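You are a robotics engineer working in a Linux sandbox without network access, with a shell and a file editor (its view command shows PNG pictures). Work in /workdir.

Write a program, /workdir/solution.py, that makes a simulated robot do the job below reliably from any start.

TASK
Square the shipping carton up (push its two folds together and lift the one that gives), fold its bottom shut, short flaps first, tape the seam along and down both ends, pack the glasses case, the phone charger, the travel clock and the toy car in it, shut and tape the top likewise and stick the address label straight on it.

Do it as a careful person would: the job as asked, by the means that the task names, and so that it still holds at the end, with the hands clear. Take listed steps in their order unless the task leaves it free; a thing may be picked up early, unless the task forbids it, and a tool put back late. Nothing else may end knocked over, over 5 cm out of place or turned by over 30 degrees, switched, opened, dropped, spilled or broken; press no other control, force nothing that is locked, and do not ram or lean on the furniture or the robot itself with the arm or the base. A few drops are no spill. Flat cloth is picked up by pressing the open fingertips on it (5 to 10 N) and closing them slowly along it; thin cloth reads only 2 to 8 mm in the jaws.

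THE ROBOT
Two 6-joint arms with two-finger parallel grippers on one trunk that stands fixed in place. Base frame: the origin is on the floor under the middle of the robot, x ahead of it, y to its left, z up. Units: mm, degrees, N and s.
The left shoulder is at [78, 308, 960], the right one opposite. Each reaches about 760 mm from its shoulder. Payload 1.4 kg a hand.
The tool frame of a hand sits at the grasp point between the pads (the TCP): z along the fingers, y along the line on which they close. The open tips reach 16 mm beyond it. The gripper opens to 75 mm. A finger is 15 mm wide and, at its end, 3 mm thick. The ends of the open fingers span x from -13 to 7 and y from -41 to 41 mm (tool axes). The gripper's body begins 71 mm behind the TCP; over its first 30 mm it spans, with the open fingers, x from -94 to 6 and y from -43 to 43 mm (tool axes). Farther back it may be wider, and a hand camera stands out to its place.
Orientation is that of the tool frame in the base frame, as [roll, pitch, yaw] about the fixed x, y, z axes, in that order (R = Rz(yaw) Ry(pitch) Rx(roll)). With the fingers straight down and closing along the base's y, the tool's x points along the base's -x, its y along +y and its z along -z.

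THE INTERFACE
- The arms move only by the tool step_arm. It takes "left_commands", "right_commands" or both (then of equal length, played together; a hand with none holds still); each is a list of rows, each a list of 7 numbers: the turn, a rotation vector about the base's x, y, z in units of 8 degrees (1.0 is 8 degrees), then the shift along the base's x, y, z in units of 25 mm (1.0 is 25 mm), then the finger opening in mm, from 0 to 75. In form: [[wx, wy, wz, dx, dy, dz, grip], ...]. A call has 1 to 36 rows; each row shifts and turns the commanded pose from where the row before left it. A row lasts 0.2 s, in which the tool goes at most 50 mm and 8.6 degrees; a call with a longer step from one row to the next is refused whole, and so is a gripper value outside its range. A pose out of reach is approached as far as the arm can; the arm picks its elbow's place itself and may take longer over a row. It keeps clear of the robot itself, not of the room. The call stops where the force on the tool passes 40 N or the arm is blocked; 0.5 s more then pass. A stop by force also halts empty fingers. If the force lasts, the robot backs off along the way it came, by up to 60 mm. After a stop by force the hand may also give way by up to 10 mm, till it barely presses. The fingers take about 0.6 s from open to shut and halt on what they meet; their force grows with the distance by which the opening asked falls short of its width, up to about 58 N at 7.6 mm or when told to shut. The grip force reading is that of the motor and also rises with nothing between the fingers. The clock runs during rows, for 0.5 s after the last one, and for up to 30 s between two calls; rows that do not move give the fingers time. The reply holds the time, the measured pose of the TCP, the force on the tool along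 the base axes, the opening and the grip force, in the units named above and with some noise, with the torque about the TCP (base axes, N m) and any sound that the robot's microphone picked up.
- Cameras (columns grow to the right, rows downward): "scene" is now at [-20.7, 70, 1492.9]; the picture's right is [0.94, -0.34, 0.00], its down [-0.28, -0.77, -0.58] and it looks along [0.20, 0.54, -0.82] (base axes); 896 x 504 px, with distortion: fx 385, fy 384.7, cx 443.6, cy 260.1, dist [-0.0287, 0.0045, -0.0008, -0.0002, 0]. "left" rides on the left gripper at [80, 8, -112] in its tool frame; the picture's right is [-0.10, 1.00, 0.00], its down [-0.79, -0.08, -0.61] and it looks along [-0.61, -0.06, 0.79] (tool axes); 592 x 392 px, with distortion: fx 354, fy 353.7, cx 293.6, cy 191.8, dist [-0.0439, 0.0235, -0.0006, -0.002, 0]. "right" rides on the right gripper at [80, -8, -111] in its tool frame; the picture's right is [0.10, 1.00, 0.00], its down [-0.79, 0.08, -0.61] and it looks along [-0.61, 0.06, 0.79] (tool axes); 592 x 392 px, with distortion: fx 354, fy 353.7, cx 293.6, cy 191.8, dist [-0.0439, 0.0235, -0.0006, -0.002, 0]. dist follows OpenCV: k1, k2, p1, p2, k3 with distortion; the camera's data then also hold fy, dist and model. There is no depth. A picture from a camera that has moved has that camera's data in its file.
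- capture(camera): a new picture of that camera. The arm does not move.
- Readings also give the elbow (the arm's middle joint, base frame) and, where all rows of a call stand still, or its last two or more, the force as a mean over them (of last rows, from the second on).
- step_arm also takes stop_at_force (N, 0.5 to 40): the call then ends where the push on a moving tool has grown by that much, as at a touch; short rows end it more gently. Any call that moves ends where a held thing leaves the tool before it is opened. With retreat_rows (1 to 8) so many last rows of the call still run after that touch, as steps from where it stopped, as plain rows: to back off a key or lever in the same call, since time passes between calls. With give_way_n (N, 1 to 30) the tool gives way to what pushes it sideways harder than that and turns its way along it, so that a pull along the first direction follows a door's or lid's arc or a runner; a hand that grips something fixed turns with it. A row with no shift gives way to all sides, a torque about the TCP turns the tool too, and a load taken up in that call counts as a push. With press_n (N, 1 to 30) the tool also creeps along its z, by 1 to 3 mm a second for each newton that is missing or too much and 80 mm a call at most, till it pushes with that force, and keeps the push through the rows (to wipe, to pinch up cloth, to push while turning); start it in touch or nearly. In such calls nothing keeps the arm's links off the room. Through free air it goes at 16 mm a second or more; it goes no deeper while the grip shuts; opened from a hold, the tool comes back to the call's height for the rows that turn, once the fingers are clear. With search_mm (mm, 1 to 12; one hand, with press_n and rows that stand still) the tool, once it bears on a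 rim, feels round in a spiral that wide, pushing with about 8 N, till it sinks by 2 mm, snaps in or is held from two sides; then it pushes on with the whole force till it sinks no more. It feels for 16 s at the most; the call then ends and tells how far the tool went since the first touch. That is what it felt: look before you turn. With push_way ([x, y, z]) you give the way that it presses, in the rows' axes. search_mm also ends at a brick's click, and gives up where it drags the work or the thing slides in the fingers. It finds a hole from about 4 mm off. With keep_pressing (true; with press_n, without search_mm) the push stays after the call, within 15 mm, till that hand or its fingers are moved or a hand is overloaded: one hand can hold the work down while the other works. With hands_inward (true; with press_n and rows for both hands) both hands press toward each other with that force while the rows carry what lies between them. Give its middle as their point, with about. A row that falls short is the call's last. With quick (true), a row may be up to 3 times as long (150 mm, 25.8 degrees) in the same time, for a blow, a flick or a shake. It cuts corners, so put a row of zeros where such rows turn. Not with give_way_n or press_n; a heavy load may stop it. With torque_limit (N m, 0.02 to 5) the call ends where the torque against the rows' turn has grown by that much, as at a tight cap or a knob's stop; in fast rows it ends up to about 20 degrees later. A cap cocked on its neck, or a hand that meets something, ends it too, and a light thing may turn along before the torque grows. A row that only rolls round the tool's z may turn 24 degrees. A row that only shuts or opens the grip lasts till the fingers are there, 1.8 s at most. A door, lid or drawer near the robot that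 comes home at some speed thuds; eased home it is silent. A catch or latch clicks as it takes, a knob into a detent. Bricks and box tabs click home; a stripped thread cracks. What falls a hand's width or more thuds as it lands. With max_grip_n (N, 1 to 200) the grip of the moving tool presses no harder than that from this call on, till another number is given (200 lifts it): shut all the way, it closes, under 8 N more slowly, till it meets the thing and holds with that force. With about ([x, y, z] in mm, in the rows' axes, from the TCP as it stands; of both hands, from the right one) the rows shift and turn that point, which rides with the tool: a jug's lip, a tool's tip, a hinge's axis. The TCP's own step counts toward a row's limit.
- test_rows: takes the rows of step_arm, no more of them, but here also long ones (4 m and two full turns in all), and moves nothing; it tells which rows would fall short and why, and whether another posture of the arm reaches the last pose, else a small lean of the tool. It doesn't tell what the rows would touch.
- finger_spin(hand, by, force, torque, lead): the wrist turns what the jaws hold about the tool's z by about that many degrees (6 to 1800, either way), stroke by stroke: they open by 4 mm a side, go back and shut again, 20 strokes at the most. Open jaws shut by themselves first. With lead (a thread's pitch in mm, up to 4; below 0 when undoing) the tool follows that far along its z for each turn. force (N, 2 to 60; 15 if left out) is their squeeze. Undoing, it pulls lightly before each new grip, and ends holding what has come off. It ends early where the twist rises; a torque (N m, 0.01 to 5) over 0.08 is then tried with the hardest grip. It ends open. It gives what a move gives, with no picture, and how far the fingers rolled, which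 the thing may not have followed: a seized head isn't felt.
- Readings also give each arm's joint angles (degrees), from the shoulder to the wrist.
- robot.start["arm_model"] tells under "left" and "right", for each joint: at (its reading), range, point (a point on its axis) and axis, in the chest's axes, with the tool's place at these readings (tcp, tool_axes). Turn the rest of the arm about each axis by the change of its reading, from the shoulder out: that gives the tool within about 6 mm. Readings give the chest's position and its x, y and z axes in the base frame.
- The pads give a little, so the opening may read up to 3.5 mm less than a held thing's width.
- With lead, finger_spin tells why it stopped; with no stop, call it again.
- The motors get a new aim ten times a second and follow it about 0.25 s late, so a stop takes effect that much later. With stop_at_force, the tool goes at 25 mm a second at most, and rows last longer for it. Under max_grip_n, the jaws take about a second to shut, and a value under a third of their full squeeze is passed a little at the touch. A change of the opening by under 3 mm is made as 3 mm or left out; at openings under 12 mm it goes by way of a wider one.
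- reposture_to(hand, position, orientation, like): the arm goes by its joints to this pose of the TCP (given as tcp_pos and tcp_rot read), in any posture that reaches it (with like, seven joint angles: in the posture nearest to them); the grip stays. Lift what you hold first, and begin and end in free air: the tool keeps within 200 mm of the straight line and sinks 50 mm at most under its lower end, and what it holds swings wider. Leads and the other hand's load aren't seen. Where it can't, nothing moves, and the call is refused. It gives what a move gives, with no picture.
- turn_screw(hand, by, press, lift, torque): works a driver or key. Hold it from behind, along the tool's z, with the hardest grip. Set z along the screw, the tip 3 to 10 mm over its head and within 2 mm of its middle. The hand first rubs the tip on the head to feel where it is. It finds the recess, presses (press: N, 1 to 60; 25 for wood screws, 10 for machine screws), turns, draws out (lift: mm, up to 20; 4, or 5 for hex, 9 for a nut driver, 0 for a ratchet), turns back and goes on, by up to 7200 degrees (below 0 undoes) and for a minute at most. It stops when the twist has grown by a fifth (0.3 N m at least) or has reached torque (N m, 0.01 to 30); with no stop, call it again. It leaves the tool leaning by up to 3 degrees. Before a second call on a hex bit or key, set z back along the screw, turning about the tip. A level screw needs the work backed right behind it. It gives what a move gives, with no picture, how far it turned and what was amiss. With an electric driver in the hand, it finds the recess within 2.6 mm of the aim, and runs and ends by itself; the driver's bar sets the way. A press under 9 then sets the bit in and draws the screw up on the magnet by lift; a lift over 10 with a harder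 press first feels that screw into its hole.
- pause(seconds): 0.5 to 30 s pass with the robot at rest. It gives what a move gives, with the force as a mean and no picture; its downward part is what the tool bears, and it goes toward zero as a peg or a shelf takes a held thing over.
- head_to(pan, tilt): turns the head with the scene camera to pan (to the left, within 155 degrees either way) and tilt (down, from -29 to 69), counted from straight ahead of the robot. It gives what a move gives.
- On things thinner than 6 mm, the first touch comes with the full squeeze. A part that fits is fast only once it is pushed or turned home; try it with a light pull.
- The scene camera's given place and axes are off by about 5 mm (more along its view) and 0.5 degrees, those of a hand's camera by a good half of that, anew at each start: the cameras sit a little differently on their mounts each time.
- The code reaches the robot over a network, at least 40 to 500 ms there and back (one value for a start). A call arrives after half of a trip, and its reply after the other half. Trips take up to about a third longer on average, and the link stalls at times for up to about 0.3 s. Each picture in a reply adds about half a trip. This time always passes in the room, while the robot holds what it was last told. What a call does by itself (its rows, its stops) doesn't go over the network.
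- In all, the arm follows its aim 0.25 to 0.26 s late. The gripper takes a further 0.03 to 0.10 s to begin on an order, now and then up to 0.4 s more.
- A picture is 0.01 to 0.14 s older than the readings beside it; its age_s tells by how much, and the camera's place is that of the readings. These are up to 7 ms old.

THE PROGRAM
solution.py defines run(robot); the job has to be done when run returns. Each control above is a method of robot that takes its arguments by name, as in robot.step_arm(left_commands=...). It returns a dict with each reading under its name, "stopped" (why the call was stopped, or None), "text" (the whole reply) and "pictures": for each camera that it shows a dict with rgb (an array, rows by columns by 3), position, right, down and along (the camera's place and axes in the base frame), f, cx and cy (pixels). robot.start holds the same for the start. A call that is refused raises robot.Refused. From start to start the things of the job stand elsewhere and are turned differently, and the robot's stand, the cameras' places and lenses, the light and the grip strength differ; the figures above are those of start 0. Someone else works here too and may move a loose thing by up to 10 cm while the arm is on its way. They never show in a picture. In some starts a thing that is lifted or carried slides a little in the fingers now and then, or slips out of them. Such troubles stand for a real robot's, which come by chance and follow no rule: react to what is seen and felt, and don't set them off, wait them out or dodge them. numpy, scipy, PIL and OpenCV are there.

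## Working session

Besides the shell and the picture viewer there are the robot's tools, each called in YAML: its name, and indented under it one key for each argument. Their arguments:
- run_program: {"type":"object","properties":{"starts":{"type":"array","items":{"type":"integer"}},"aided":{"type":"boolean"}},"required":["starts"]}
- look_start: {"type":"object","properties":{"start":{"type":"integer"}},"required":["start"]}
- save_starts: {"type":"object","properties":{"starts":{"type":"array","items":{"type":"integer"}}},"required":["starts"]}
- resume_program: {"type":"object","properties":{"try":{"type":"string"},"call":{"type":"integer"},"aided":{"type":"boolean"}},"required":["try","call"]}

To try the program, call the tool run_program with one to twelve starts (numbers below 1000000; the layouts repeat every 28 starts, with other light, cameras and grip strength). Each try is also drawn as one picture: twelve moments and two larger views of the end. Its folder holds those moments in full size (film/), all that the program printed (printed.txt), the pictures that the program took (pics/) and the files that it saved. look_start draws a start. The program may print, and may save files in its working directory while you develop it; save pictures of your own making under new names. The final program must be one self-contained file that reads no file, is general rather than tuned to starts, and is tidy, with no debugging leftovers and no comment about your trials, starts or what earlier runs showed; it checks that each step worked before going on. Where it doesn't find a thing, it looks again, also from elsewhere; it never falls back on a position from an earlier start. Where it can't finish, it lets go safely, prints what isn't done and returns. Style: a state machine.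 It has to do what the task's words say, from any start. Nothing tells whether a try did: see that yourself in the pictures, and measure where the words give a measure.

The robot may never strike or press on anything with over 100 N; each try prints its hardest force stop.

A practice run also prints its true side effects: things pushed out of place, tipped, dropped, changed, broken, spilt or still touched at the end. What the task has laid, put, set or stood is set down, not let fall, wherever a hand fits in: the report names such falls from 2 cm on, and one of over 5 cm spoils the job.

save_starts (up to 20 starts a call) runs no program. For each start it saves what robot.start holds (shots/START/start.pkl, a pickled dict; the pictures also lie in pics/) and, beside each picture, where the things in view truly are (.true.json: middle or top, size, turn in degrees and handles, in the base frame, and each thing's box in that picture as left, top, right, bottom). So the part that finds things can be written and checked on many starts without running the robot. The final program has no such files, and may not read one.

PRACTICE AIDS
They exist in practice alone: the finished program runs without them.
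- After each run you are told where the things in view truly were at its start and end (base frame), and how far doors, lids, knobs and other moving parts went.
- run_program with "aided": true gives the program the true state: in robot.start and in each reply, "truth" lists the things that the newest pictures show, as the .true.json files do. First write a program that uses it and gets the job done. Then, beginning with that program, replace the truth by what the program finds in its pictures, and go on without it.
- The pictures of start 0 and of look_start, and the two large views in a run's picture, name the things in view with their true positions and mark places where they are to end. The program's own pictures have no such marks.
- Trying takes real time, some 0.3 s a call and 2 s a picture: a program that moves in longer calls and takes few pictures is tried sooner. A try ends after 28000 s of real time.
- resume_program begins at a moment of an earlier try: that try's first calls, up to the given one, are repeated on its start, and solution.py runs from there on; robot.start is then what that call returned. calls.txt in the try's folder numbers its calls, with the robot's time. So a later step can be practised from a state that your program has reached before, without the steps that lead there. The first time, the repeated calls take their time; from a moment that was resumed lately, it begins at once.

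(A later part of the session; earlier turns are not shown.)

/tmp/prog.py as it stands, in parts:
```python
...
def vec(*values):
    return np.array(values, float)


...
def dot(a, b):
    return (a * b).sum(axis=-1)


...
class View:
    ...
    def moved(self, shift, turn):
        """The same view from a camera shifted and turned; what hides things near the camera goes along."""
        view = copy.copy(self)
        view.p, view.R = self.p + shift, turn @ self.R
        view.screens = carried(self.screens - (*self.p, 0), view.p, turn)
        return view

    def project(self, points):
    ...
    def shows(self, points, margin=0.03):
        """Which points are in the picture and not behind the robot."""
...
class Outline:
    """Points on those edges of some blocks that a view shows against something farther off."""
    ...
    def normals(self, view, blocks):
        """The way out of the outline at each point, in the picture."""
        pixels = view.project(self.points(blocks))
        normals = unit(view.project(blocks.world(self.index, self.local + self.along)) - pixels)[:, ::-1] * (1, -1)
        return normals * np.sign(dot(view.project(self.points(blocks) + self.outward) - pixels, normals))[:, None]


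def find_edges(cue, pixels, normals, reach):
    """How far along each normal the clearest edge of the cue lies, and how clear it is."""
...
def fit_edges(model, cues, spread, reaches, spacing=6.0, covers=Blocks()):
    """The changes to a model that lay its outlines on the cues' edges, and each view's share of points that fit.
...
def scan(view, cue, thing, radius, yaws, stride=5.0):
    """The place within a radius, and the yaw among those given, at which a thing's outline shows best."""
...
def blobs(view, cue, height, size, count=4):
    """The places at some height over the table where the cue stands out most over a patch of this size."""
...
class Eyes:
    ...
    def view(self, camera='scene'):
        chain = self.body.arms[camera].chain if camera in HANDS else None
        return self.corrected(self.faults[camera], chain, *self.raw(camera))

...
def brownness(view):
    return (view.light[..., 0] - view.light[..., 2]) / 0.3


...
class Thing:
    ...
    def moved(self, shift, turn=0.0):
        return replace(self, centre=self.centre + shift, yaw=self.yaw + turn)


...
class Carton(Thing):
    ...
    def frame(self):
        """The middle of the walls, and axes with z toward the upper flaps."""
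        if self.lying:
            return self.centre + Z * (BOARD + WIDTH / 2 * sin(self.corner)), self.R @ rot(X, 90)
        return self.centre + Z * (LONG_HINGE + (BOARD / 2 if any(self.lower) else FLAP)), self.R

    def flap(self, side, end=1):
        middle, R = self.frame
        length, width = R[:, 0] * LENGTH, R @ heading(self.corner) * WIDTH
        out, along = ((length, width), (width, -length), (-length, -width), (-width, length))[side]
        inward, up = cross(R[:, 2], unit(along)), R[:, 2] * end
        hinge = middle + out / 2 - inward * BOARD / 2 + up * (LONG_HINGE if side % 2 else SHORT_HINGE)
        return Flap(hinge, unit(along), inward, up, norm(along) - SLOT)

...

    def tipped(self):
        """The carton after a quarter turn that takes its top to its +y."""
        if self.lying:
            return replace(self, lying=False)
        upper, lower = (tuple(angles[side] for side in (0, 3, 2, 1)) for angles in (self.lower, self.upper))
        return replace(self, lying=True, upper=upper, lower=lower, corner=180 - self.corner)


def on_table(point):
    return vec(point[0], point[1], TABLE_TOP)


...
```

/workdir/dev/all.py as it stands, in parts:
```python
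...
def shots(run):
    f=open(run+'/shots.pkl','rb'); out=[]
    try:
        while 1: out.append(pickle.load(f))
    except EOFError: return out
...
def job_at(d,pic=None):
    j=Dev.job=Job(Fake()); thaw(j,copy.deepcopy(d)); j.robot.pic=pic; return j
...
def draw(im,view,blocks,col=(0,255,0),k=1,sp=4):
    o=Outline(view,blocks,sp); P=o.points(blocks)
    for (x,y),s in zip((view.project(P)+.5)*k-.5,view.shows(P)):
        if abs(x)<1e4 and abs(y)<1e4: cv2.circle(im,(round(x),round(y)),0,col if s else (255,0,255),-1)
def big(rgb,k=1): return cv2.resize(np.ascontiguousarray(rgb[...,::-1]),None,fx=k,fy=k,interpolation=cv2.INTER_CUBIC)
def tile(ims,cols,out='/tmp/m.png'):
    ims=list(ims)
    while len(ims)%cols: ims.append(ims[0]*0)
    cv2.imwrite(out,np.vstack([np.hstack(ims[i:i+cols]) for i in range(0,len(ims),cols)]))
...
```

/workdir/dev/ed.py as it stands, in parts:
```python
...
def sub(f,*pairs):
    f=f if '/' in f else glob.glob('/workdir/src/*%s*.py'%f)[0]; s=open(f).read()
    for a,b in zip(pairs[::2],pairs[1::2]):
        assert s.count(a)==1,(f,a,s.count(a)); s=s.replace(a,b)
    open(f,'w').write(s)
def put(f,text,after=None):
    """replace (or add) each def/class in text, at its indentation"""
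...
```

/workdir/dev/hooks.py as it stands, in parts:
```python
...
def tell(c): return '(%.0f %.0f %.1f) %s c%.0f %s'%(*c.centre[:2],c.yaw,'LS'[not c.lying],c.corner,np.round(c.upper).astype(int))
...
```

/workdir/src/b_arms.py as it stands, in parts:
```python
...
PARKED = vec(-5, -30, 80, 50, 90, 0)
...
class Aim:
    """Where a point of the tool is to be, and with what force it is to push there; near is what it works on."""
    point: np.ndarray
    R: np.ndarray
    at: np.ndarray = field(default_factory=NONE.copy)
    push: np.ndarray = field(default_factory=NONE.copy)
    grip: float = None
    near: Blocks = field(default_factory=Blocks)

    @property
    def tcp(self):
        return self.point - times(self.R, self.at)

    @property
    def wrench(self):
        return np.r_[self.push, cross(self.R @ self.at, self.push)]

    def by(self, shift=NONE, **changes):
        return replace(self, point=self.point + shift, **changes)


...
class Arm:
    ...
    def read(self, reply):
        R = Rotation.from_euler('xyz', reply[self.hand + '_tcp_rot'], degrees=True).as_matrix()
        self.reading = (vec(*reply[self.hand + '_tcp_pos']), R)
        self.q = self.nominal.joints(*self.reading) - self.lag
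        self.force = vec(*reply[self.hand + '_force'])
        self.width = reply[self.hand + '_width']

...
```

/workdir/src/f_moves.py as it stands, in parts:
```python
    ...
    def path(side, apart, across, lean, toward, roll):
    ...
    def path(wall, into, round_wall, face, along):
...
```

run_program:
  starts: [27,2,8]
  aided: true

```text
start 27: the program ran to its end; ended at 267 s after 139 calls; force stops 0; side effects: none; picture: runs/053_start27/film.png
truly, at the start (base frame, mm): shipping carton middle [448.0, 25.0, 742.0], turned -88.0 degrees; glasses case middle [306.0, -433.0, 762.0], turned 170.0 degrees; shipping carton inside top [404.0, 24.0, 818.0], turned -88.0 degrees; phone charger middle [401.0, -361.0, 758.0], turned 164.0 degrees; travel clock middle [328.0, -342.0, 772.0], turned 173.0 degrees; toy car middle [252.0, -325.0, 763.0], turned 171.0 degrees; address label middle [514.0, -417.0, 815.0], turned -96.0 degrees; lost property tray middle [316.0, -388.0, 747.0], turned 168.0 degrees; shipping carton left bottom flap middle [362.0, 58.0, 748.0], turned to 0.0 degrees (shut 90.0, open 0.0); shipping carton front bottom flap middle [359.0, 22.0, 742.0], turned to 0.0 degrees (shut 90.0, open 0.0); shipping carton back bottom flap middle [364.0, -127.0, 751.0], turned to 0.0 degrees (shut 90.0, open 0.0); shipping carton right bottom flap middle [369.0, -162.0, 744.0], turned to -0.0 degrees (shut 90.0, open 0.0); shipping carton left wall middle [447.0, 60.0, 748.0], turned to 2.0 degrees (shut 90.0, open 0.0); shipping carton right wall middle [453.0, -160.0, 744.0], turned to 2.0 degrees (shut 90.0, open 0.0); label feeder middle [540.0, -420.0, 777.0], turned -96.0 degrees; shipping carton back wall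 middle [452.0, -125.0, 751.0], turned to 178.0 degrees (shut 90.0, open 0.0)
truly, at the end (base frame, mm): shipping carton middle [540.0, 58.0, 742.0], turned -88.0 degrees; glasses case middle [306.0, -433.0, 762.0], turned 170.0 degrees; shipping carton inside top [495.0, 56.0, 818.0], turned -88.0 degrees; phone charger middle [401.0, -361.0, 758.0], turned 164.0 degrees; travel clock middle [328.0, -342.0, 772.0], turned 173.0 degrees; toy car middle [252.0, -325.0, 763.0], turned 171.0 degrees; address label middle [514.0, -417.0, 815.0], turned -96.0 degrees
truly, parts that move: shipping carton left bottom flap turns from 90 (shut) to 0 (open) degrees: 0 at the start, -0.3 to 6.1 on the way, 1.5 at the end; shipping carton front bottom flap turns from 90 (shut) to 0 (open) degrees: 0 at the start, -0.1 to 0.4 on the way, 0.4 at the end; shipping carton back bottom flap turns from 90 (shut) to 0 (open) degrees: 0 at the start, -0.7 to 1.1 on the way, 1.1 at the end; shipping carton right bottom flap turns from 90 (shut) to 0 (open) degrees: -0 at the start, -0 to 7.1 on the way, 0.4 at the end; shipping carton left wall turns from 90 (shut) to 0 (open) degrees: 2 at the start, 2 to 135 on the way, 77 at the end; shipping carton right wall turns from 90 (shut) to 0 (open) degrees: 2 at the start, 2 to 135 on the way, 77 at the end; shipping carton back wall turns from 90 (shut) to 0 (open) degrees: 178 at the start, 45 to 178 on the way, 103 at the end; shipping carton left top flap turns from 90 (shut) to 0 (open) degrees: 0 at the start, 0 to 0 on the way, 0 at the end

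start 2: the program ran to its end; ended at 270 s after 147 calls; force stops 0; side effects: none; picture: runs/053_start2/film.png
truly, at the start (base frame, mm): shipping carton middle [483.0, 195.0, 742.0], turned -57.0 degrees; glasses case middle [618.0, -253.0, 762.0], turned -74.0 degrees; phone charger middle [511.0, -200.0, 758.0], turned -80.0 degrees; travel clock middle [526.0, -274.0, 772.0], turned -71.0 degrees; toy car middle [546.0, -350.0, 763.0], turned -73.0 degrees; address label middle [767.0, -206.0, 815.0], turned -73.0 degrees; shipping carton left bottom flap middle [393.0, 179.0, 748.0], turned to 0.0 degrees (shut 90.0, open 0.0); shipping carton front bottom flap middle [408.0, 148.0, 742.0], turned to 0.0 degrees (shut 90.0, open 0.0); lost property tray middle [573.0, -264.0, 747.0], turned -76.0 degrees; shipping carton right bottom flap middle [511.0, -6.0, 744.0], turned to -0.0 degrees (shut 90.0, open 0.0); shipping carton back bottom flap middle [489.0, 21.0, 751.0], turned to 0.0 degrees (shut 90.0, open 0.0); shipping carton left wall middle [464.0, 225.0, 748.0], turned to 2.0 degrees (shut 90.0, open 0.0); shipping carton back wall middle [564.0, 69.0, 751.0], turned to 178.0 degrees (shut 90.0, open 0.0); shipping carton left top flap middle [536.0, 271.0, 748.0], turned to 0.0 degrees (shut 90.0, open 0.0); shipping carton front top flap middle [558.0, 243.0, 742.0], turned to 0.0 degrees (shut 90.0, open 0.0); shipping carton back top flap middle [639.0, 117.0, 751.0], turned to 0.0 degrees (shut 90.0, open 0.0)
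truly, at the end (base frame, mm): shipping carton middle [381.0, 47.0, 866.0], turned -143.0 degrees; glasses case middle [618.0, -253.0, 762.0], turned -74.0 degrees; shipping carton inside top [428.0, -15.0, 911.0], turned -143.0 degrees; phone charger middle [511.0, -200.0, 758.0], turned -80.0 degrees; travel clock middle [526.0, -274.0, 772.0], turned -71.0 degrees; toy car middle [546.0, -350.0, 763.0], turned -73.0 degrees; address label middle [767.0, -206.0, 815.0], turned -73.0 degrees; shipping carton right wall middle [335.0, -85.0, 866.0], turned to 86.2 degrees (shut 90.0, open 0.0); shipping carton right top flap middle [334.0, -85.0, 782.0], turned to -1.1 degrees (shut 90.0, open 0.0); shipping carton right bottom flap middle [362.0, -67.0, 933.0], turned to 58.1 degrees (shut 90.0, open 0.0); shipping carton back wall middle [466.0, -81.0, 866.0], turned to 93.8 degrees (shut 90.0, open 0.0); shipping carton back top flap middle [466.0, -81.0, 778.0], turned to 1.5 degrees (shut 90.0, open 0.0); shipping carton back bottom flap middle [467.0, -82.0, 955.0], turned to -1.5 degrees (shut 90.0, open 0.0); shipping carton front top flap middle [383.0, 45.0, 778.0], turned to 3.7 degrees (shut 90.0, open 0.0); shipping carton front bottom flap middle [381.0, 47.0, 955.0], turned to -1.4 degrees (shut 90.0, open 0.0); lost property tray middle [573.0, -264.0, 747.0], turned -76.0 degrees
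truly, parts that move: shipping carton left bottom flap turns from 90 (shut) to 0 (open) degrees: 0 at the start, -0.2 to 0.4 on the way, 0.4 at the end; shipping carton front bottom flap turns from 90 (shut) to 0 (open) degrees: 0 at the start, -12.3 to 0.9 on the way, -1.4 at the end; shipping carton right bottom flap turns from 90 (shut) to 0 (open) degrees: -0 at the start, -0 to 110.9 on the way, 58.1 at the end; shipping carton back bottom flap turns from 90 (shut) to 0 (open) degrees: 0 at the start, -3.1 to 0.3 on the way, -1.5 at the end; shipping carton left wall turns from 90 (shut) to 0 (open) degrees: 2 at the start, 2 to 135 on the way, 86.2 at the end; shipping carton back wall turns from 90 (shut) to 0 (open) degrees: 178 at the start, 45 to 178 on the way, 93.8 at the end; shipping carton left top flap turns from 90 (shut) to 0 (open) degrees: 0 at the start, 0 to 0 on the way, -0 at the end; shipping carton front top flap turns from 90 (shut) to 0 (open) degrees: 0 at the start, 0 to 5.1 on the way, 3.7 at the end
failed in fold_short_flaps the arm was stopped (out of reach)

start 8: the program ran to its end; ended at 237 s after 143 calls; force stops 0; side effects: none; picture: runs/053_start8/film.png
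truly, at the start (base frame, mm): shipping carton middle [462.0, 203.0, 742.0], turned -75.0 degrees; glasses case middle [516.0, -234.0, 762.0], turned 29.0 degrees; shipping carton inside top [419.0, 192.0, 818.0], turned -75.0 degrees; phone charger middle [488.0, -350.0, 758.0], turned 23.0 degrees; travel clock middle [557.0, -319.0, 772.0], turned 32.0 degrees; toy car middle [626.0, -284.0, 763.0], turned 30.0 degrees; address label middle [702.0, -152.0, 815.0], turned -78.0 degrees; shipping carton front bottom flap middle [376.0, 181.0, 742.0], turned to 0.0 degrees (shut 90.0, open 0.0); shipping carton left bottom flap middle [371.0, 216.0, 748.0], turned to 0.0 degrees (shut 90.0, open 0.0); shipping carton back bottom flap middle [414.0, 36.0, 751.0], turned to 0.0 degrees (shut 90.0, open 0.0); shipping carton left wall middle [454.0, 237.0, 748.0], turned to 2.0 degrees (shut 90.0, open 0.0); shipping carton right bottom flap middle [427.0, 3.0, 744.0], turned to -0.0 degrees (shut 90.0, open 0.0); shipping carton back wall middle [500.0, 58.0, 751.0], turned to 178.0 degrees (shut 90.0, open 0.0); shipping carton left top flap middle [536.0, 259.0, 748.0], turned to 0.0 degrees (shut 90.0, open 0.0); shipping carton front top flap middle [548.0, 226.0, 742.0], turned to 0.0 degrees (shut 90.0, open 0.0); lost property tray middle [537.0, -275.0, 747.0], turned 27.0 degrees
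truly, at the end (base frame, mm): shipping carton middle [409.0, 59.0, 742.0], turned -96.0 degrees; glasses case middle [516.0, -234.0, 762.0], turned 29.0 degrees; phone charger middle [488.0, -350.0, 758.0], turned 23.0 degrees; travel clock middle [557.0, -319.0, 772.0], turned 32.0 degrees; toy car middle [626.0, -284.0, 763.0], turned 30.0 degrees; address label middle [702.0, -152.0, 815.0], turned -78.0 degrees
truly, parts that move: shipping carton front bottom flap turns from 90 (shut) to 0 (open) degrees: 0 at the start, 0 to 0.8 on the way, 0.6 at the end; shipping carton left bottom flap turns from 90 (shut) to 0 (open) degrees: 0 at the start, -0.2 to 0 on the way, -0.2 at the end; shipping carton back bottom flap turns from 90 (shut) to 0 (open) degrees: 0 at the start, 0 to 0.1 on the way, 0.1 at the end; shipping carton left wall turns from 90 (shut) to 0 (open) degrees: 2 at the start, 2 to 135 on the way, 52.5 at the end; shipping carton right bottom flap turns from 90 (shut) to 0 (open) degrees: -0 at the start, -0 to 5.5 on the way, 1.3 at the end; shipping carton back wall turns from 90 (shut) to 0 (open) degrees: 178 at the start, 45 to 178 on the way, 127.5 at the end; shipping carton left top flap turns from 90 (shut) to 0 (open) degrees: 0 at the start, 0 to 0 on the way, 0 at the end; shipping carton front top flap turns from 90 (shut) to 0 (open) degrees: 0 at the start, 0 to 1 on the way, 1 at the end
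```

```bash
cd /workdir && for s in 27 2 8; do echo "### $s"; cat runs/053_start$s/log.txt | cut -c1-200; done
```

```text
### 27
== look_round 0 t 0 cpu 0.3
== calibrate 3 t 4.8 cpu 4.4
== square_up 47 t 81.2 cpu 7.2
  plan l 25/24 [127  -8   1  24 197] r 25/25 [120   0   0   0 180]
  49 perform l e[-1.  4. -5.] F[-0.  0. -1.] w0 r e[-1.  1. -3.] F[ 2.  1. -2.] w0 
!! no truth
  carton 52 meant (493 -70 -88.9) L c2 [0 0 0 0] true (493 -70 -88.9) L c2 [0 0 0 0]
  plan l 17/17 [44  7] r 25/25 [25  0]
  54 feel r e[-2. -1.  3.] F[ 0. -2.  9.] w75 
  feel [0.7]
  56 square_up r e[-1.  0. -2.] F[ 2. -1. -1.] w75 
  60 hold_down l e[-2.  1. -2.] F[0. 0. 0.] w0 
  65 feel l e[-4.  2.  2.] F[-1.  0.  7.] w0 
  feel [-0.3]
  67 hold_down l e[-2.  1. -1.] F[-1. -1. -0.] w0 
  73 hold_down l e[-1.  1. -1.] F[-2.  2.  1.] w0 
  76 hold_down l e[-3.  0. -3.] F[-3.  0. 14.] w0 
  78 swing r e[-0. 21.  6.] F[-1.  0. -1.] w75 
  80 swing r e[ 2.  8. 10.] F[-0.  0.  3.] w75 
  82 square_up r e[3. 3. 5.] F[-1. -0.  1.] w75 
  84 square_up l e[2. 0. 1.] F[-0. -1. -2.] w0 
  86 hold_down l e[2. 0. 2.] F[0. 0. 1.] w0 
  89 feel l e[-3.  6.  1.] F[-2.  1.  8.] w0 
  feel [-0.8]
  91 hold_down l e[-2.  5. -2.] F[-0. -1. -1.] w0 
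  97 hold_down l e[-0.  4. -2.] F[-2.  2.  1.] w0 
  102 hold_down l e[-2. -1. -3.] F[-2.  0. 14.] w0 
  104 swing r e[3. 4. 3.] F[-0. -4. -1.] w75 
  106 swing r e[-1.  5.  3.] F[-4. -2. -2.] w75  C=[505.  13. 742.],-88.0,0
  108 swing r e[ 1. -0. 35.] F[-0. -6.  9.] w75 rw=135 C=[505.  13. 742.],-88.0,0
  111 square_up r e[1. 0. 1.] F[4. 0. 0.] w75 rw=85 C=[505.  13. 742.],-88.0,0
  113 square_up l e[ 1. -4.  0.] F[-1.  1. -1.] w0  C=[505.  13. 742.],-88.0,0
!! no truth
  carton 117 meant (492 4 -88.9) L c85 [0 0 0 0] true (492 4 -88.9) L c85 [0 0 0 0]
== tip_over 117 t 192.5 cpu 10.1
  plan l 25/22 [ 34 -12   0   0] r 25/25 [59 -6  0  0]
  120 perform l e[-1. -0. -0.] F[ 0. -0. -1.] w75 r e[ 1.  5. -0.] F[-3.  1.  1.] w75 rw=70 C=[478.  59. 742.],-84.0,0
!! no truth
  carton 123 meant (402 19 -84.4) L c85 [0 0 0 0] true (402 19 -84.4) L c85 [0 0 0 0]
  plan l 25/24 [ 52 -54   0   0] r 25/23 [50 63  0  0]
  128 perform l e[ 3.  1. -0.] F[-3. -2.  1.] w75 r e[ 2.  2. -0.] F[-2.  1.  0.] w75  C=[538.  59. 742.],-89.0,0
!! no truth
  carton 131 meant (402 19 -84.4) S c90 [0 0 0 0] true (402 19 -84.4) S c90 [0 0 0 0]
== fold_short_flaps 131 t 247.5 cpu 19.1
  plan l 22/21 [14 24  0] r 22/21 [ 14 -21   0]
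  136 perform l e[ 1. -2.  2.] F[ 2. -1.  0.] w73 r e[0. 2. 0.] F[2. 0. 0.] w74 rw=77 C=[540.  58. 742.],-88.0,0
!! no truth
  carton 139 meant (402 19 -84.4) S c90 [84  0 84  0] true (402 19 -84.4) S c90 [84  0 84  0]
== fold_long_flaps 139 t 266.5 cpu 19.5
== stop end 139 266.5
### 2
== look_round 0 t 0 cpu 0.3
== calibrate 3 t 4.4 cpu 4.4
== square_up 47 t 72.5 cpu 7.1
  plan l 16/15 [52  3] r 17/8 [23 36]
  51 feel r e[-11.  -3.   3.] F[-2. -2.  8.] w75  C=[483. 195. 742.],-57.0,0
  feel [0.9]
  53 square_up r e[-7. -2.  1.] F[-5. -1.  1.] w75  C=[483. 195. 742.],-57.0,0
  59 hold_down l e[-1. -0.  1.] F[-1.  1.  1.] w0  C=[483. 195. 742.],-57.0,0
  65 feel l e[-3.  1.  3.] F[-2. -1.  8.] w0  C=[483. 195. 742.],-57.0,0
  feel [0.9]
  67 hold_down l e[ 0. -1.  1.] F[-1. -0. -1.] w0  C=[483. 195. 742.],-57.0,0
  73 hold_down l e[-1. -1.  0.] F[-2.  1.  0.] w0  C=[486. 196. 742.],-58.0,0
  76 hold_down l e[-1.  0. -2.] F[-3. -2. 12.] w0  C=[487. 197. 742.],-59.0,0
  78 swing r e[ 4.  1. -5.] F[ 2. -3. -2.] w75  C=[486. 200. 742.],-58.0,0
  80 swing r e[-3.  3. -1.] F[ 2. -2.  3.] w75  C=[486. 200. 742.],-58.0,0
  82 square_up r e[-6.  5. -1.] F[-2. -1.  0.] w75  C=[486. 200. 742.],-58.0,0
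  84 square_up l e[ 1.  2. -0.] F[ 2. -2. -1.] w0  C=[486. 200. 742.],-58.0,0
  86 hold_down l e[ 2.  1. -1.] F[-1.  3. -0.] w0  C=[486. 200. 742.],-58.0,0
  89 feel l e[-1.  0.  3.] F[-2. -1.  6.] w0  C=[486. 200. 742.],-58.0,0
  feel [0.8]
  91 hold_down l e[-2.  1.  0.] F[ 0. -1. -1.] w0  C=[486. 200. 742.],-58.0,0
  97 hold_down l e[-1.  1. -1.] F[ 1. -2.  0.] w0  C=[492. 202. 742.],-58.0,0
  102 hold_down l e[-2. -1. -3.] F[-4. -2. 15.] w0  C=[493. 202. 742.],-58.0,0
  104 swing r e[ 2.  1. -5.] F[ 2. -3. -1.] w75  C=[492. 204. 742.],-57.0,0
  106 swing r e[-5.  3. -9.] F[-0. -3. -0.] w75  C=[492. 205. 743.],-57.0,1
  108 swing r e[ 12. -15.  22.] F[-1. -8.  8.] w75  C=[492. 208. 742.],-56.0,0
  111 square_up r e[-3.  1. -6.] F[-5. -2. -1.] w75 rw=84 C=[492. 209. 742.],-56.0,0
  113 square_up l e[ 4. -2.  1.] F[-0. -1. -2.] w0  C=[492. 209. 742.],-56.0,0
!! no truth
  carton 117 meant (486 192 -57.8) L c85 [0 0 0 0] true (486 192 -57.8) L c85 [0 0 0 0]
== tip_over 117 t 161.8 cpu 8.0
  plan l 25/25 [56  0  0  0] r 25/24 [60 46  0  0]
  123 perform l e[ 2. -0.  2.] F[-2. -1.  1.] w75 r e[ 0. -0.  2.] F[ 1.  2. -1.] w75  C=[496. 144. 742.],-80.0,0
!! no truth
  carton 126 meant (483 137 -80.5) L c85 [0 0 0 0] true (483 137 -80.5) L c85 [0 0 0 0]
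  plan l 25/21 [ 51 -76   1   0] r 25/23 [73 74  0  0]
  131 perform l e[1. 1. 2.] F[-1. -1.  0.] w75 r e[-0.  1.  3.] F[-4.  0. -0.] w75 rw=95 C=[482. 197. 866.],-118.0,90
  carton 135 meant (483 137 -80.5) S c90 [0 0 0 0] true (482 274 0.0) S c90 [0 0 0 0]
== fold_short_flaps 135 t 219.6 cpu 17.1
  plan l 19/13 [ 27 -70   1   0] r 25/25 [61 -2  0  0]
  142 perform l e[ 1. -3.  2.] F[-4. -3.  1.] w75 r e[-21.   4. -16.] F[1. 1. 4.] w75 kbf=-3 ktf=3 ftf=5 rbf=111 rw=91 C=[309. 206. 860.],-151.0,82
  carton 146 meant (449 227 -44.4) S c90 [0 0 0 0] true (424 -17 -142.5) S c86 [58 -2  0  0]
  plan l 25/22 [ 38 -76   0   0] r 18/16 [ 48 -53   0   0]
  >> 147 right hand out of reach, approached as far as the arm can: row 15 (row 15: the arm would meet the robot's body; short by 8.0 mm and 2.0 degrees)
SETBACK the arm was stopped (out of reach)
### 8
== look_round 0 t 0 cpu 0.3
== calibrate 3 t 4.5 cpu 4.4
== square_up 47 t 73.2 cpu 7.1
  plan l 17/15 [40  5] r 20/14 [35 21]
  53 feel r e[-6. -6.  4.] F[-3. -2.  7.] w75 
  feel [2.2]
  55 square_up r e[-1. -3.  2.] F[ 0.  0. -1.] w75 
  61 hold_down l e[-2. -1. -2.] F[-1. -0.  3.] w0 
  67 feel l e[-7.  6.  1.] F[-4. -0. 12.] w0 
  feel [-1.3]
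  69 hold_down l e[-3.  4. -1.] F[-1. -0. -1.] w0 
  75 hold_down l e[-1.  2. -2.] F[-2.  1.  0.] w0 
  80 hold_down l e[-5. -0. -1.] F[-2.  1. 14.] w0 
  82 swing r e[ 6. -1. -1.] F[ 2. -4. -1.] w75 
  84 swing r e[-2.  6. 10.] F[-1. -1.  4.] w75 
  86 square_up r e[-1.  8.  7.] F[ 1.  0. -0.] w75 
  88 square_up l e[-2. -1.  2.] F[ 1. -0. -0.] w0 
  90 hold_down l e[ 0. -3.  1.] F[0. 0. 2.] w0 
  93 feel l e[-6.  5.  1.] F[-4. -0.  9.] w0 
  feel [-1.0]
  95 hold_down l e[0. 2. 2.] F[-0.  0. -1.] w0 
  100 hold_down l e[-2.  3. -2.] F[-2.  0.  1.] w0 
  103 hold_down l e[-2. -2. -2.] F[-3.  0. 13.] w0 
  105 swing r e[ 5. -1. -2.] F[ 1. -5. -2.] w75 
  107 swing r e[-2. 12. 14.] F[-3. -3.  2.] w75  C=[470. 215. 742.],-73.0,0
  109 swing r e[19. 16. 46.] F[-3. -9.  8.] w75 rw=135 C=[470. 215. 742.],-73.0,0
  112 square_up r e[ 2.  2. -2.] F[ 2.  2. -0.] w75 rw=62 C=[470. 215. 742.],-73.0,0
  114 square_up l e[ 2. -1.  1.] F[ 0.  1. -2.] w0 
!! no truth
  carton 118 meant (464 203 -76.0) L c85 [0 0 0 0] true (464 203 -76.0) L c85 [0 0 0 0]
== tip_over 118 t 164.2 cpu 8.0
  plan l 25/23 [ 33 -10   0   0] r 25/25 [58 13  0  0]
  123 perform l e[-1. -0. -1.] F[-1. -1. -0.] w75 r e[-1.  2.  0.] F[ 1. -0. -1.] w75  C=[453.  51. 742.],-93.0,0
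!! no truth
  carton 126 meant (442 27 -96.2) L c85 [0 0 0 0] true (442 27 -96.2) L c85 [0 0 0 0]
  plan l 24/19 [ 53 -76   1   0] r 24/23 [60 52  0  0]
  130 perform l e[ 2. -2. -2.] F[-1. -1. -0.] w75 r e[ 4.  5. -4.] F[-4.  2.  2.] w75 rw=35 C=[407.  34. 742.],-97.0,0
!! no truth
  carton 133 meant (442 27 -96.2) S c90 [0 0 0 0] true (442 27 -96.2) S c90 [0 0 0 0]
== fold_short_flaps 133 t 217.2 cpu 19.3
  plan l 22/21 [14 24  0] r 22/21 [ 14 -21   0]
  140 perform l e[ 1. -1.  3.] F[ 0. -0. -2.] w73 r e[4. 2. 2.] F[2. 2. 1.] w74  C=[409.  59. 742.],-96.0,0
!! no truth
  carton 143 meant (442 27 -96.2) S c90 [84  0 84  0] true (442 27 -96.2) S c90 [84  0 84  0]
== fold_long_flaps 143 t 236.8 cpu 19.6
== stop end 143 236.8
```

View /workdir/runs/053_start2/film.png

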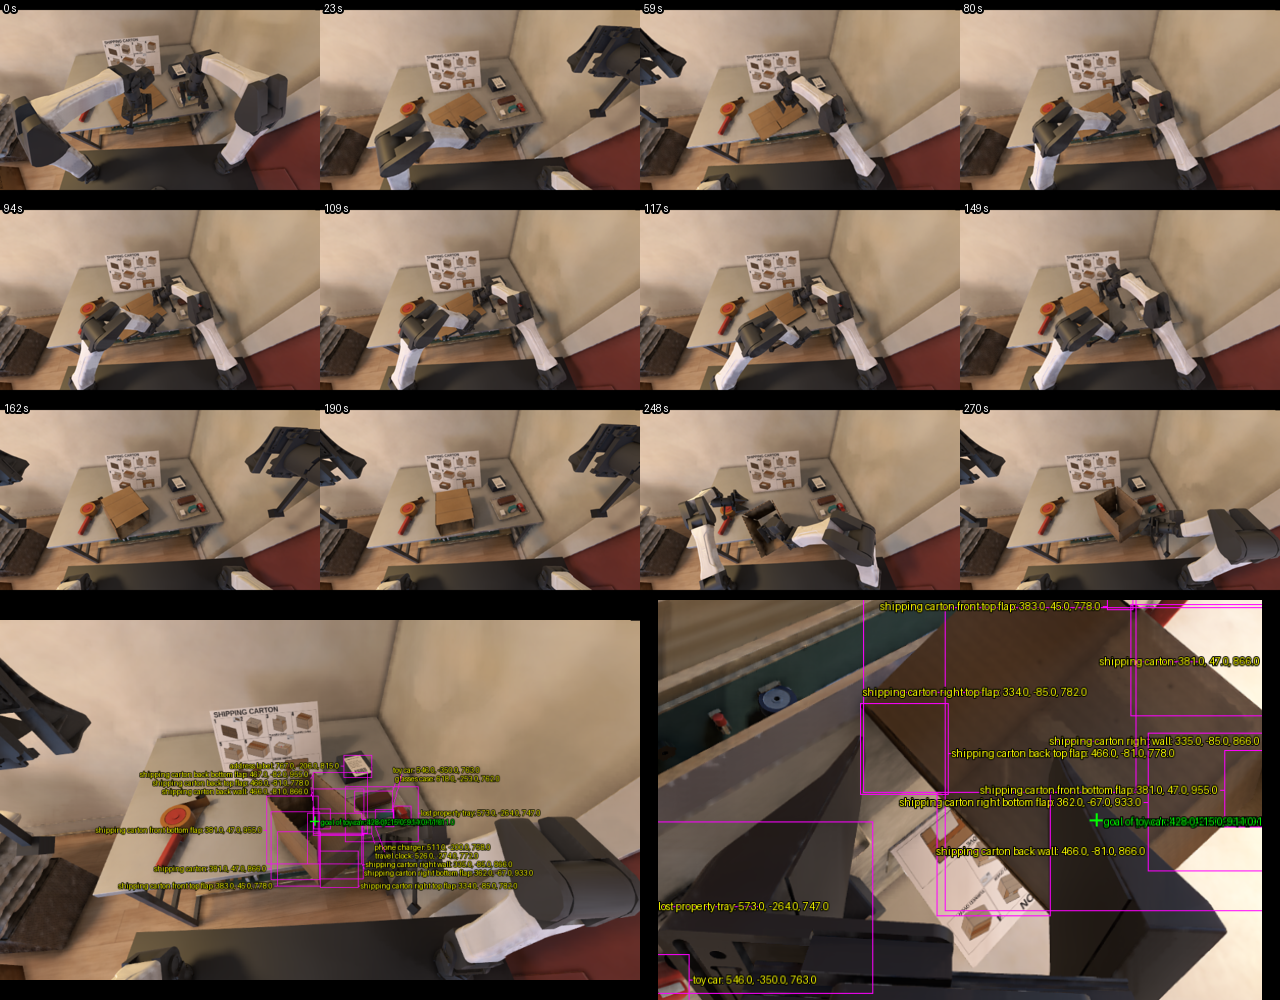

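```bash
cd /workdir && cat > dev/v1.py <<'E'
exec(open('/workdir/dev/all.py').read())
ims=[]
for s in (27,2,8):
    S=[e for e in shots('runs/053_start%d'%s) if e[1]=='scene' and abs(e[3]['arms']['left'].q-PARKED).max()<4 and abs(e[3]['arms']['right'].q-PARKED).max()<4]
    print(s,[e[0] for e in S])
    for e in S[1:5]:
        ims.append(big(e[2]['rgb'][100:340,290:610],1.25))
        print(e[0],[t['name'].replace('shipping carton','C') for t in e[4]])
tile(ims,4)
E
python3 dev/v1.py
```

```text
27 [3, 4, 47, 52, 117, 123, 131, 139]
4 ['C', 'glasses case', 'C inside', 'phone charger', 'travel clock', 'toy car', 'address label']
47 ['glasses case', 'C inside', 'phone charger', 'travel clock', 'toy car', 'address label']
52 ['glasses case', 'C inside', 'phone charger', 'travel clock', 'toy car', 'address label']
117 ['C', 'glasses case', 'C inside', 'phone charger', 'travel clock', 'toy car', 'address label']
2 [3, 4, 47, 117, 126, 135, 146]
4 ['C', 'glasses case', 'C inside', 'phone charger', 'travel clock', 'toy car', 'address label']
47 ['C', 'glasses case', 'C inside', 'phone charger', 'travel clock', 'toy car', 'address label']
117 ['C', 'glasses case', 'C inside', 'phone charger', 'travel clock', 'toy car', 'address label']
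126 ['C', 'glasses case', 'C inside', 'phone charger', 'travel clock', 'toy car', 'address label']
8 [3, 4, 47, 118, 126, 133, 143]
4 ['C', 'glasses case', 'C inside', 'phone charger', 'travel clock', 'toy car', 'address label']
47 ['glasses case', 'C inside', 'phone charger', 'travel clock', 'toy car', 'address label']
118 ['C', 'glasses case', 'phone charger', 'travel clock', 'toy car', 'address label']
126 ['C', 'glasses case', 'C inside', 'phone charger', 'travel clock', 'toy car', 'address label']
```

View /tmp/m.png

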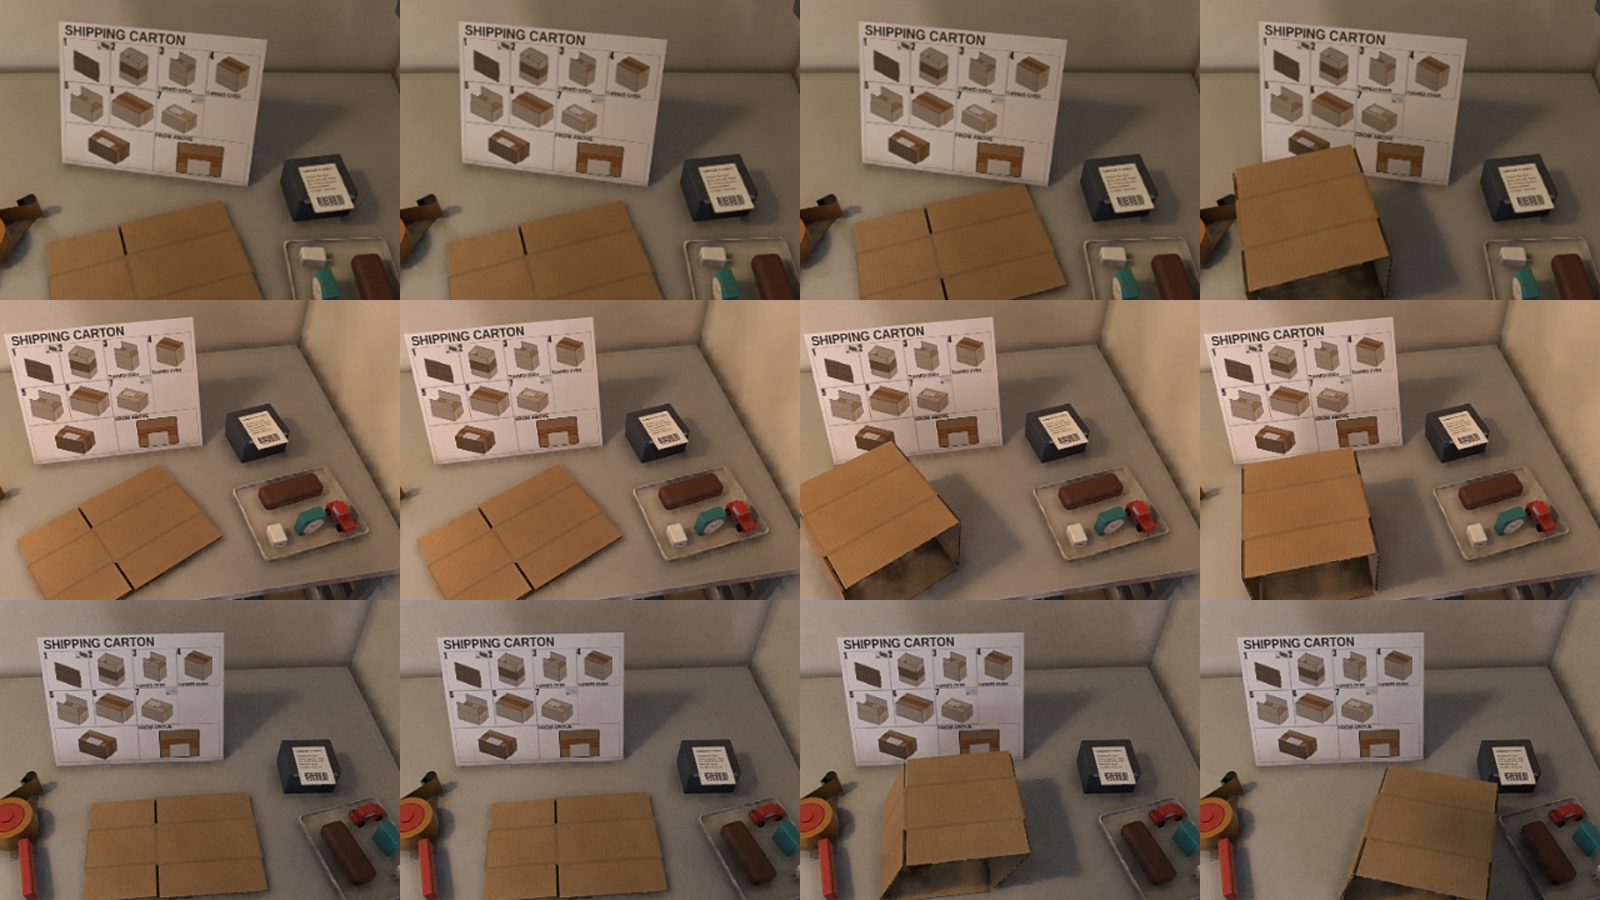

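```bash
cd /workdir && cat > dev/v1.py <<'E'
exec(open('/workdir/dev/all.py').read())
ims=[]
for s,ns in ((27,(131,)),(2,(135,146)),(8,(133,))):
    S={e[0]:e for e in shots('runs/053_start%d'%s)}
    V=lambda n: job_at(S[n][3],S[n][2]).eyes.view()
    b=V(47)
    for n in ns:
        v=V(n); ch=v.light-b.light; c=np.s_[170:410,230:550]
        g=lambda a,lo,hi: cv2.applyColorMap(np.uint8(np.clip((a[c]-lo)/(hi-lo),0,1)*255),cv2.COLORMAP_TURBO)
        ims+=[big(S[n][2]['rgb'][c]),g(ch[...,0]-ch[...,2],-.3,.7),g(ch.mean(2),-1.5,.5),g(v.light[...,0]-v.light[...,2],0,1)]
tile(ims,4)
E
python3 dev/v1.py
```

```text
(no output)
```

View /tmp/m.png

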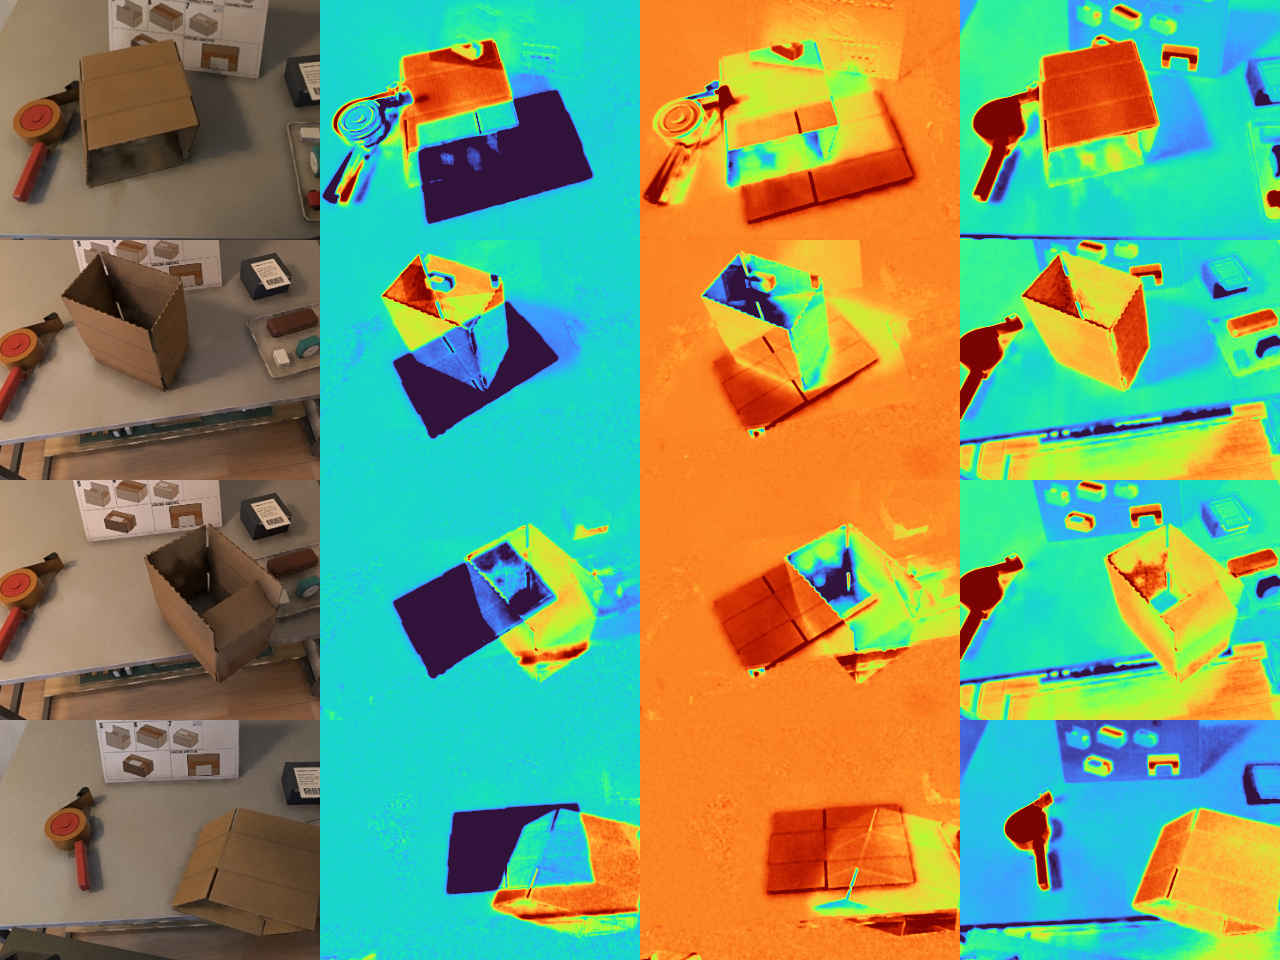

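```bash
cd /workdir && cat > /tmp/e.py <<'E'
import sys; sys.path.insert(0,'dev')
from ed import *
put('sight','''
def cardboard(view):
    return np.dstack([1.4 * brownness(view), view.light[..., 1] / 0.4])
''','colour')
put('sight','''
def evidence(view, cue, blocks):
    """The length of outline that shows where these blocks have it, less the length that does not."""
    outline = Outline(view, blocks, 8.0)
    points = outline.points(blocks)
    strength = find_edges(cue, view.project(points), outline.normals(view, blocks), 1)[1]
    return 8 * dot(np.tanh(strength) - 0.55, view.shows(points))
''','scan')
put('things','''
def match_carton(view, guess, radius, turn):
    """The carton's place and shape near a guess, and the share of its outline that shows there."""
    cue = cardboard(view)

    def fitted(carton, flaps, reaches):
        def changed(by):
            shaped = replace(carton, corner=carton.corner + by[3], upper=tuple(carton.upper + by[4:]))
            return shaped.moved(vec(*by[:2], 0), by[2])

        spread = vec(15, 15, 8, 10 if carton.slack else 0.1, *[flaps] * 4)
        changes, shares = fit_edges(lambda by: [(view, changed(by).blocks)], [cue], spread, reaches)
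        return changed(changes), shares[0]

    corners = range(18, 125, 14) if guess.slack else [guess.corner]
    matches = sorted((scan(view, cue, replace(guess, corner=corner), radius, guess.yaw + np.arange(-turn, turn + 1, 6), 9)
                      for corner in corners if abs(corner - guess.corner) < 2.5 * turn), key=lambda match: -match[0])
    carton = max((fitted(match, 2, (8, 5, 3)) for _, match in matches[:3]), key=lambda fit: fit[1])[0]
    for side in (3, 1, 0, 2):
        if guess.upper[side] > 10 and not carton.lying:
            carton = max((carton.with_flap(side, angle) for angle in range(-6, 95, 4)),
                         key=lambda other: evidence(view, cue, other.blocks))
    return fitted(carton, 4, (3, 2, 2))
''','search')
sub('things','''    def tipped(self):''','''    @property
    def slack(self):
        """Whether the walls are up, but free to swing out of square."""
        return self.corner > 10 and not any(self.lower) and min(self.upper) < 80

    def with_flap(self, side, angle):
        return replace(self, upper=(*self.upper[:side], angle, *self.upper[side + 1:]))

    def tipped(self):''')
E
python3 /tmp/e.py; cat > dev/v2.py <<'E'
exec(open('/workdir/dev/all.py').read())
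ims=[]
for s,ns in ((27,(52,117,123,131,139)),(2,(117,126,135,146)),(8,(118,126,133))):
    S={e[0]:e for e in shots('runs/053_start%d'%s)}
    for n in ns:
        j=job_at(S[n][3],S[n][2]); v=j.eyes.view(); g=j.things['carton']; t=time.time()
        c,sh=match_carton(v,g,36,12); print(s,n,tell(g),'->',tell(c),'%.2f'%sh,'%.1fs'%(time.time()-t))
        if sh<.7:
            R=[match_carton(v,replace(g,lying=l,corner=80,upper=(0,)*4,centre=on_table(blobs(v,brownness(v),860,300,1)[0])),72,90) for l in (True,False)]
            c,sh=max(R,key=lambda r:r[1]); print('     ->',tell(c),[round(r[1],2) for r in R],'%.1fs'%(time.time()-t))
        T={t['name']:t for t in S[n][4]}.get('shipping carton')
        if T: print('      err',(c.flap(3).hinge+c.flap(3,-1).hinge)/2-T['centre'],c.yaw-T['yaw'])
        im=big(S[n][2]['rgb'],1.5); draw(im,v,c.blocks,k=1.5); x,y=(v.project(c.frame[0])*1.5).astype(int); ims.append(np.pad(im,((200,200),(200,200),(0,0)))[y+50:y+350,x+50:x+350])
tile(ims,4)
E
python3 dev/v2.py
```

```text
27 52 (493 -70 -88.9) L c2 [0 0 0 0] -> (491 -70 -88.6) L c2 [ 1  4 -2  2] 0.98 0.1s
27 117 (492 4 -88.9) L c85 [0 0 0 0] -> (499 6 -87.6) L c86 [ 1 -4  2  5] 0.94 0.2s
      err [-6.6 -1.2 -0.2] 0.36481903401374893
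27 123 (402 19 -84.4) L c85 [0 0 0 0] -> (412 26 -83.8) L c72 [  0  -2 -10  -1] 0.36 0.2s
     -> (474 32 -83.2) L c72 [ 3 -4 -1  6] [np.float64(0.93), np.float64(0.37)] 3.2s
      err [-6.8 -3.9 -0.1] 0.7853776771768537
27 131 (402 19 -84.4) S c90 [0 0 0 0] -> (418 38 -88.9) S c70 [ 5  1 -1 -6] 0.27 0.2s
     -> (531 37 -88.5) L c75 [ 2 -4  0  5] [np.float64(0.9), np.float64(0.4)] 3.2s
      err [-8.  -2.3 -0.1] 0.5375096701834821
27 139 (402 19 -84.4) S c90 [84  0 84  0] -> (412 11 -87.5) S c90 [15 -3 10  5] 0.28 0.5s
     -> (533 39 -87.8) L c78 [ 2 -3  1  5] [np.float64(0.85), np.float64(0.43)] 3.5s
      err [-8.  -3.8 -0.1] 0.23578606624990073
2 117 (486 192 -57.8) L c85 [0 0 0 0] -> (497 198 -56.3) L c83 [ 0 -3 -2  3] 0.94 0.2s
      err [ 0.5 -3.5 -0.1] -0.30239124108720716
2 126 (483 137 -80.5) L c85 [0 0 0 0] -> (497 136 -80.2) L c85 [ 8 -2  3  2] 0.91 0.2s
      err [ 0.3 -1.7 -0.1] -0.23613478376564956
2 135 (483 137 -80.5) S c90 [0 0 0 0] -> (500 179 -91.6) S c68 [-1 -9 -8  6] 0.45 0.2s
     -> (437 368 -144.3) L c19 [2 5 1 1] [np.float64(0.35), np.float64(0.33)] 3.3s
      err [  12.8  212.8 -124.1] -26.32592581306119
2 146 (449 227 -44.4) S c90 [0 0 0 0] -> (422 211 -64.6) S c81 [ 1  0  5 -8] 0.29 0.2s
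     -> (447 397 -83.8) L c2 [-1  0  0  6] [np.float64(0.4), np.float64(0.3)] 3.3s
      err [  57.6  424.3 -124.1] 59.15199535937498
8 118 (464 203 -76.0) L c85 [0 0 0 0] -> (478 179 -73.1) L c63 [ 3 -2 -2  4] 0.94 0.3s
      err [-1.1 -1.7 -0.1] -0.14537903933846508
8 126 (442 27 -96.2) L c85 [0 0 0 0] -> (451 30 -92.9) L c75 [ 3  0 -1  3] 0.90 0.2s
      err [-1.5 -1.  -0.1] 0.10187356569234396
8 133 (442 27 -96.2) S c90 [0 0 0 0] -> (472 -5 -96.8) S c125 [ 6 12 -1 12] 0.24 0.2s
     -> (400 -11 -97.4) L c53 [ 6 -4 -3  7] [np.float64(0.95), np.float64(0.27)] 3.4s
      err [-2.5  1.  -0.1] -0.3895955603302639
```

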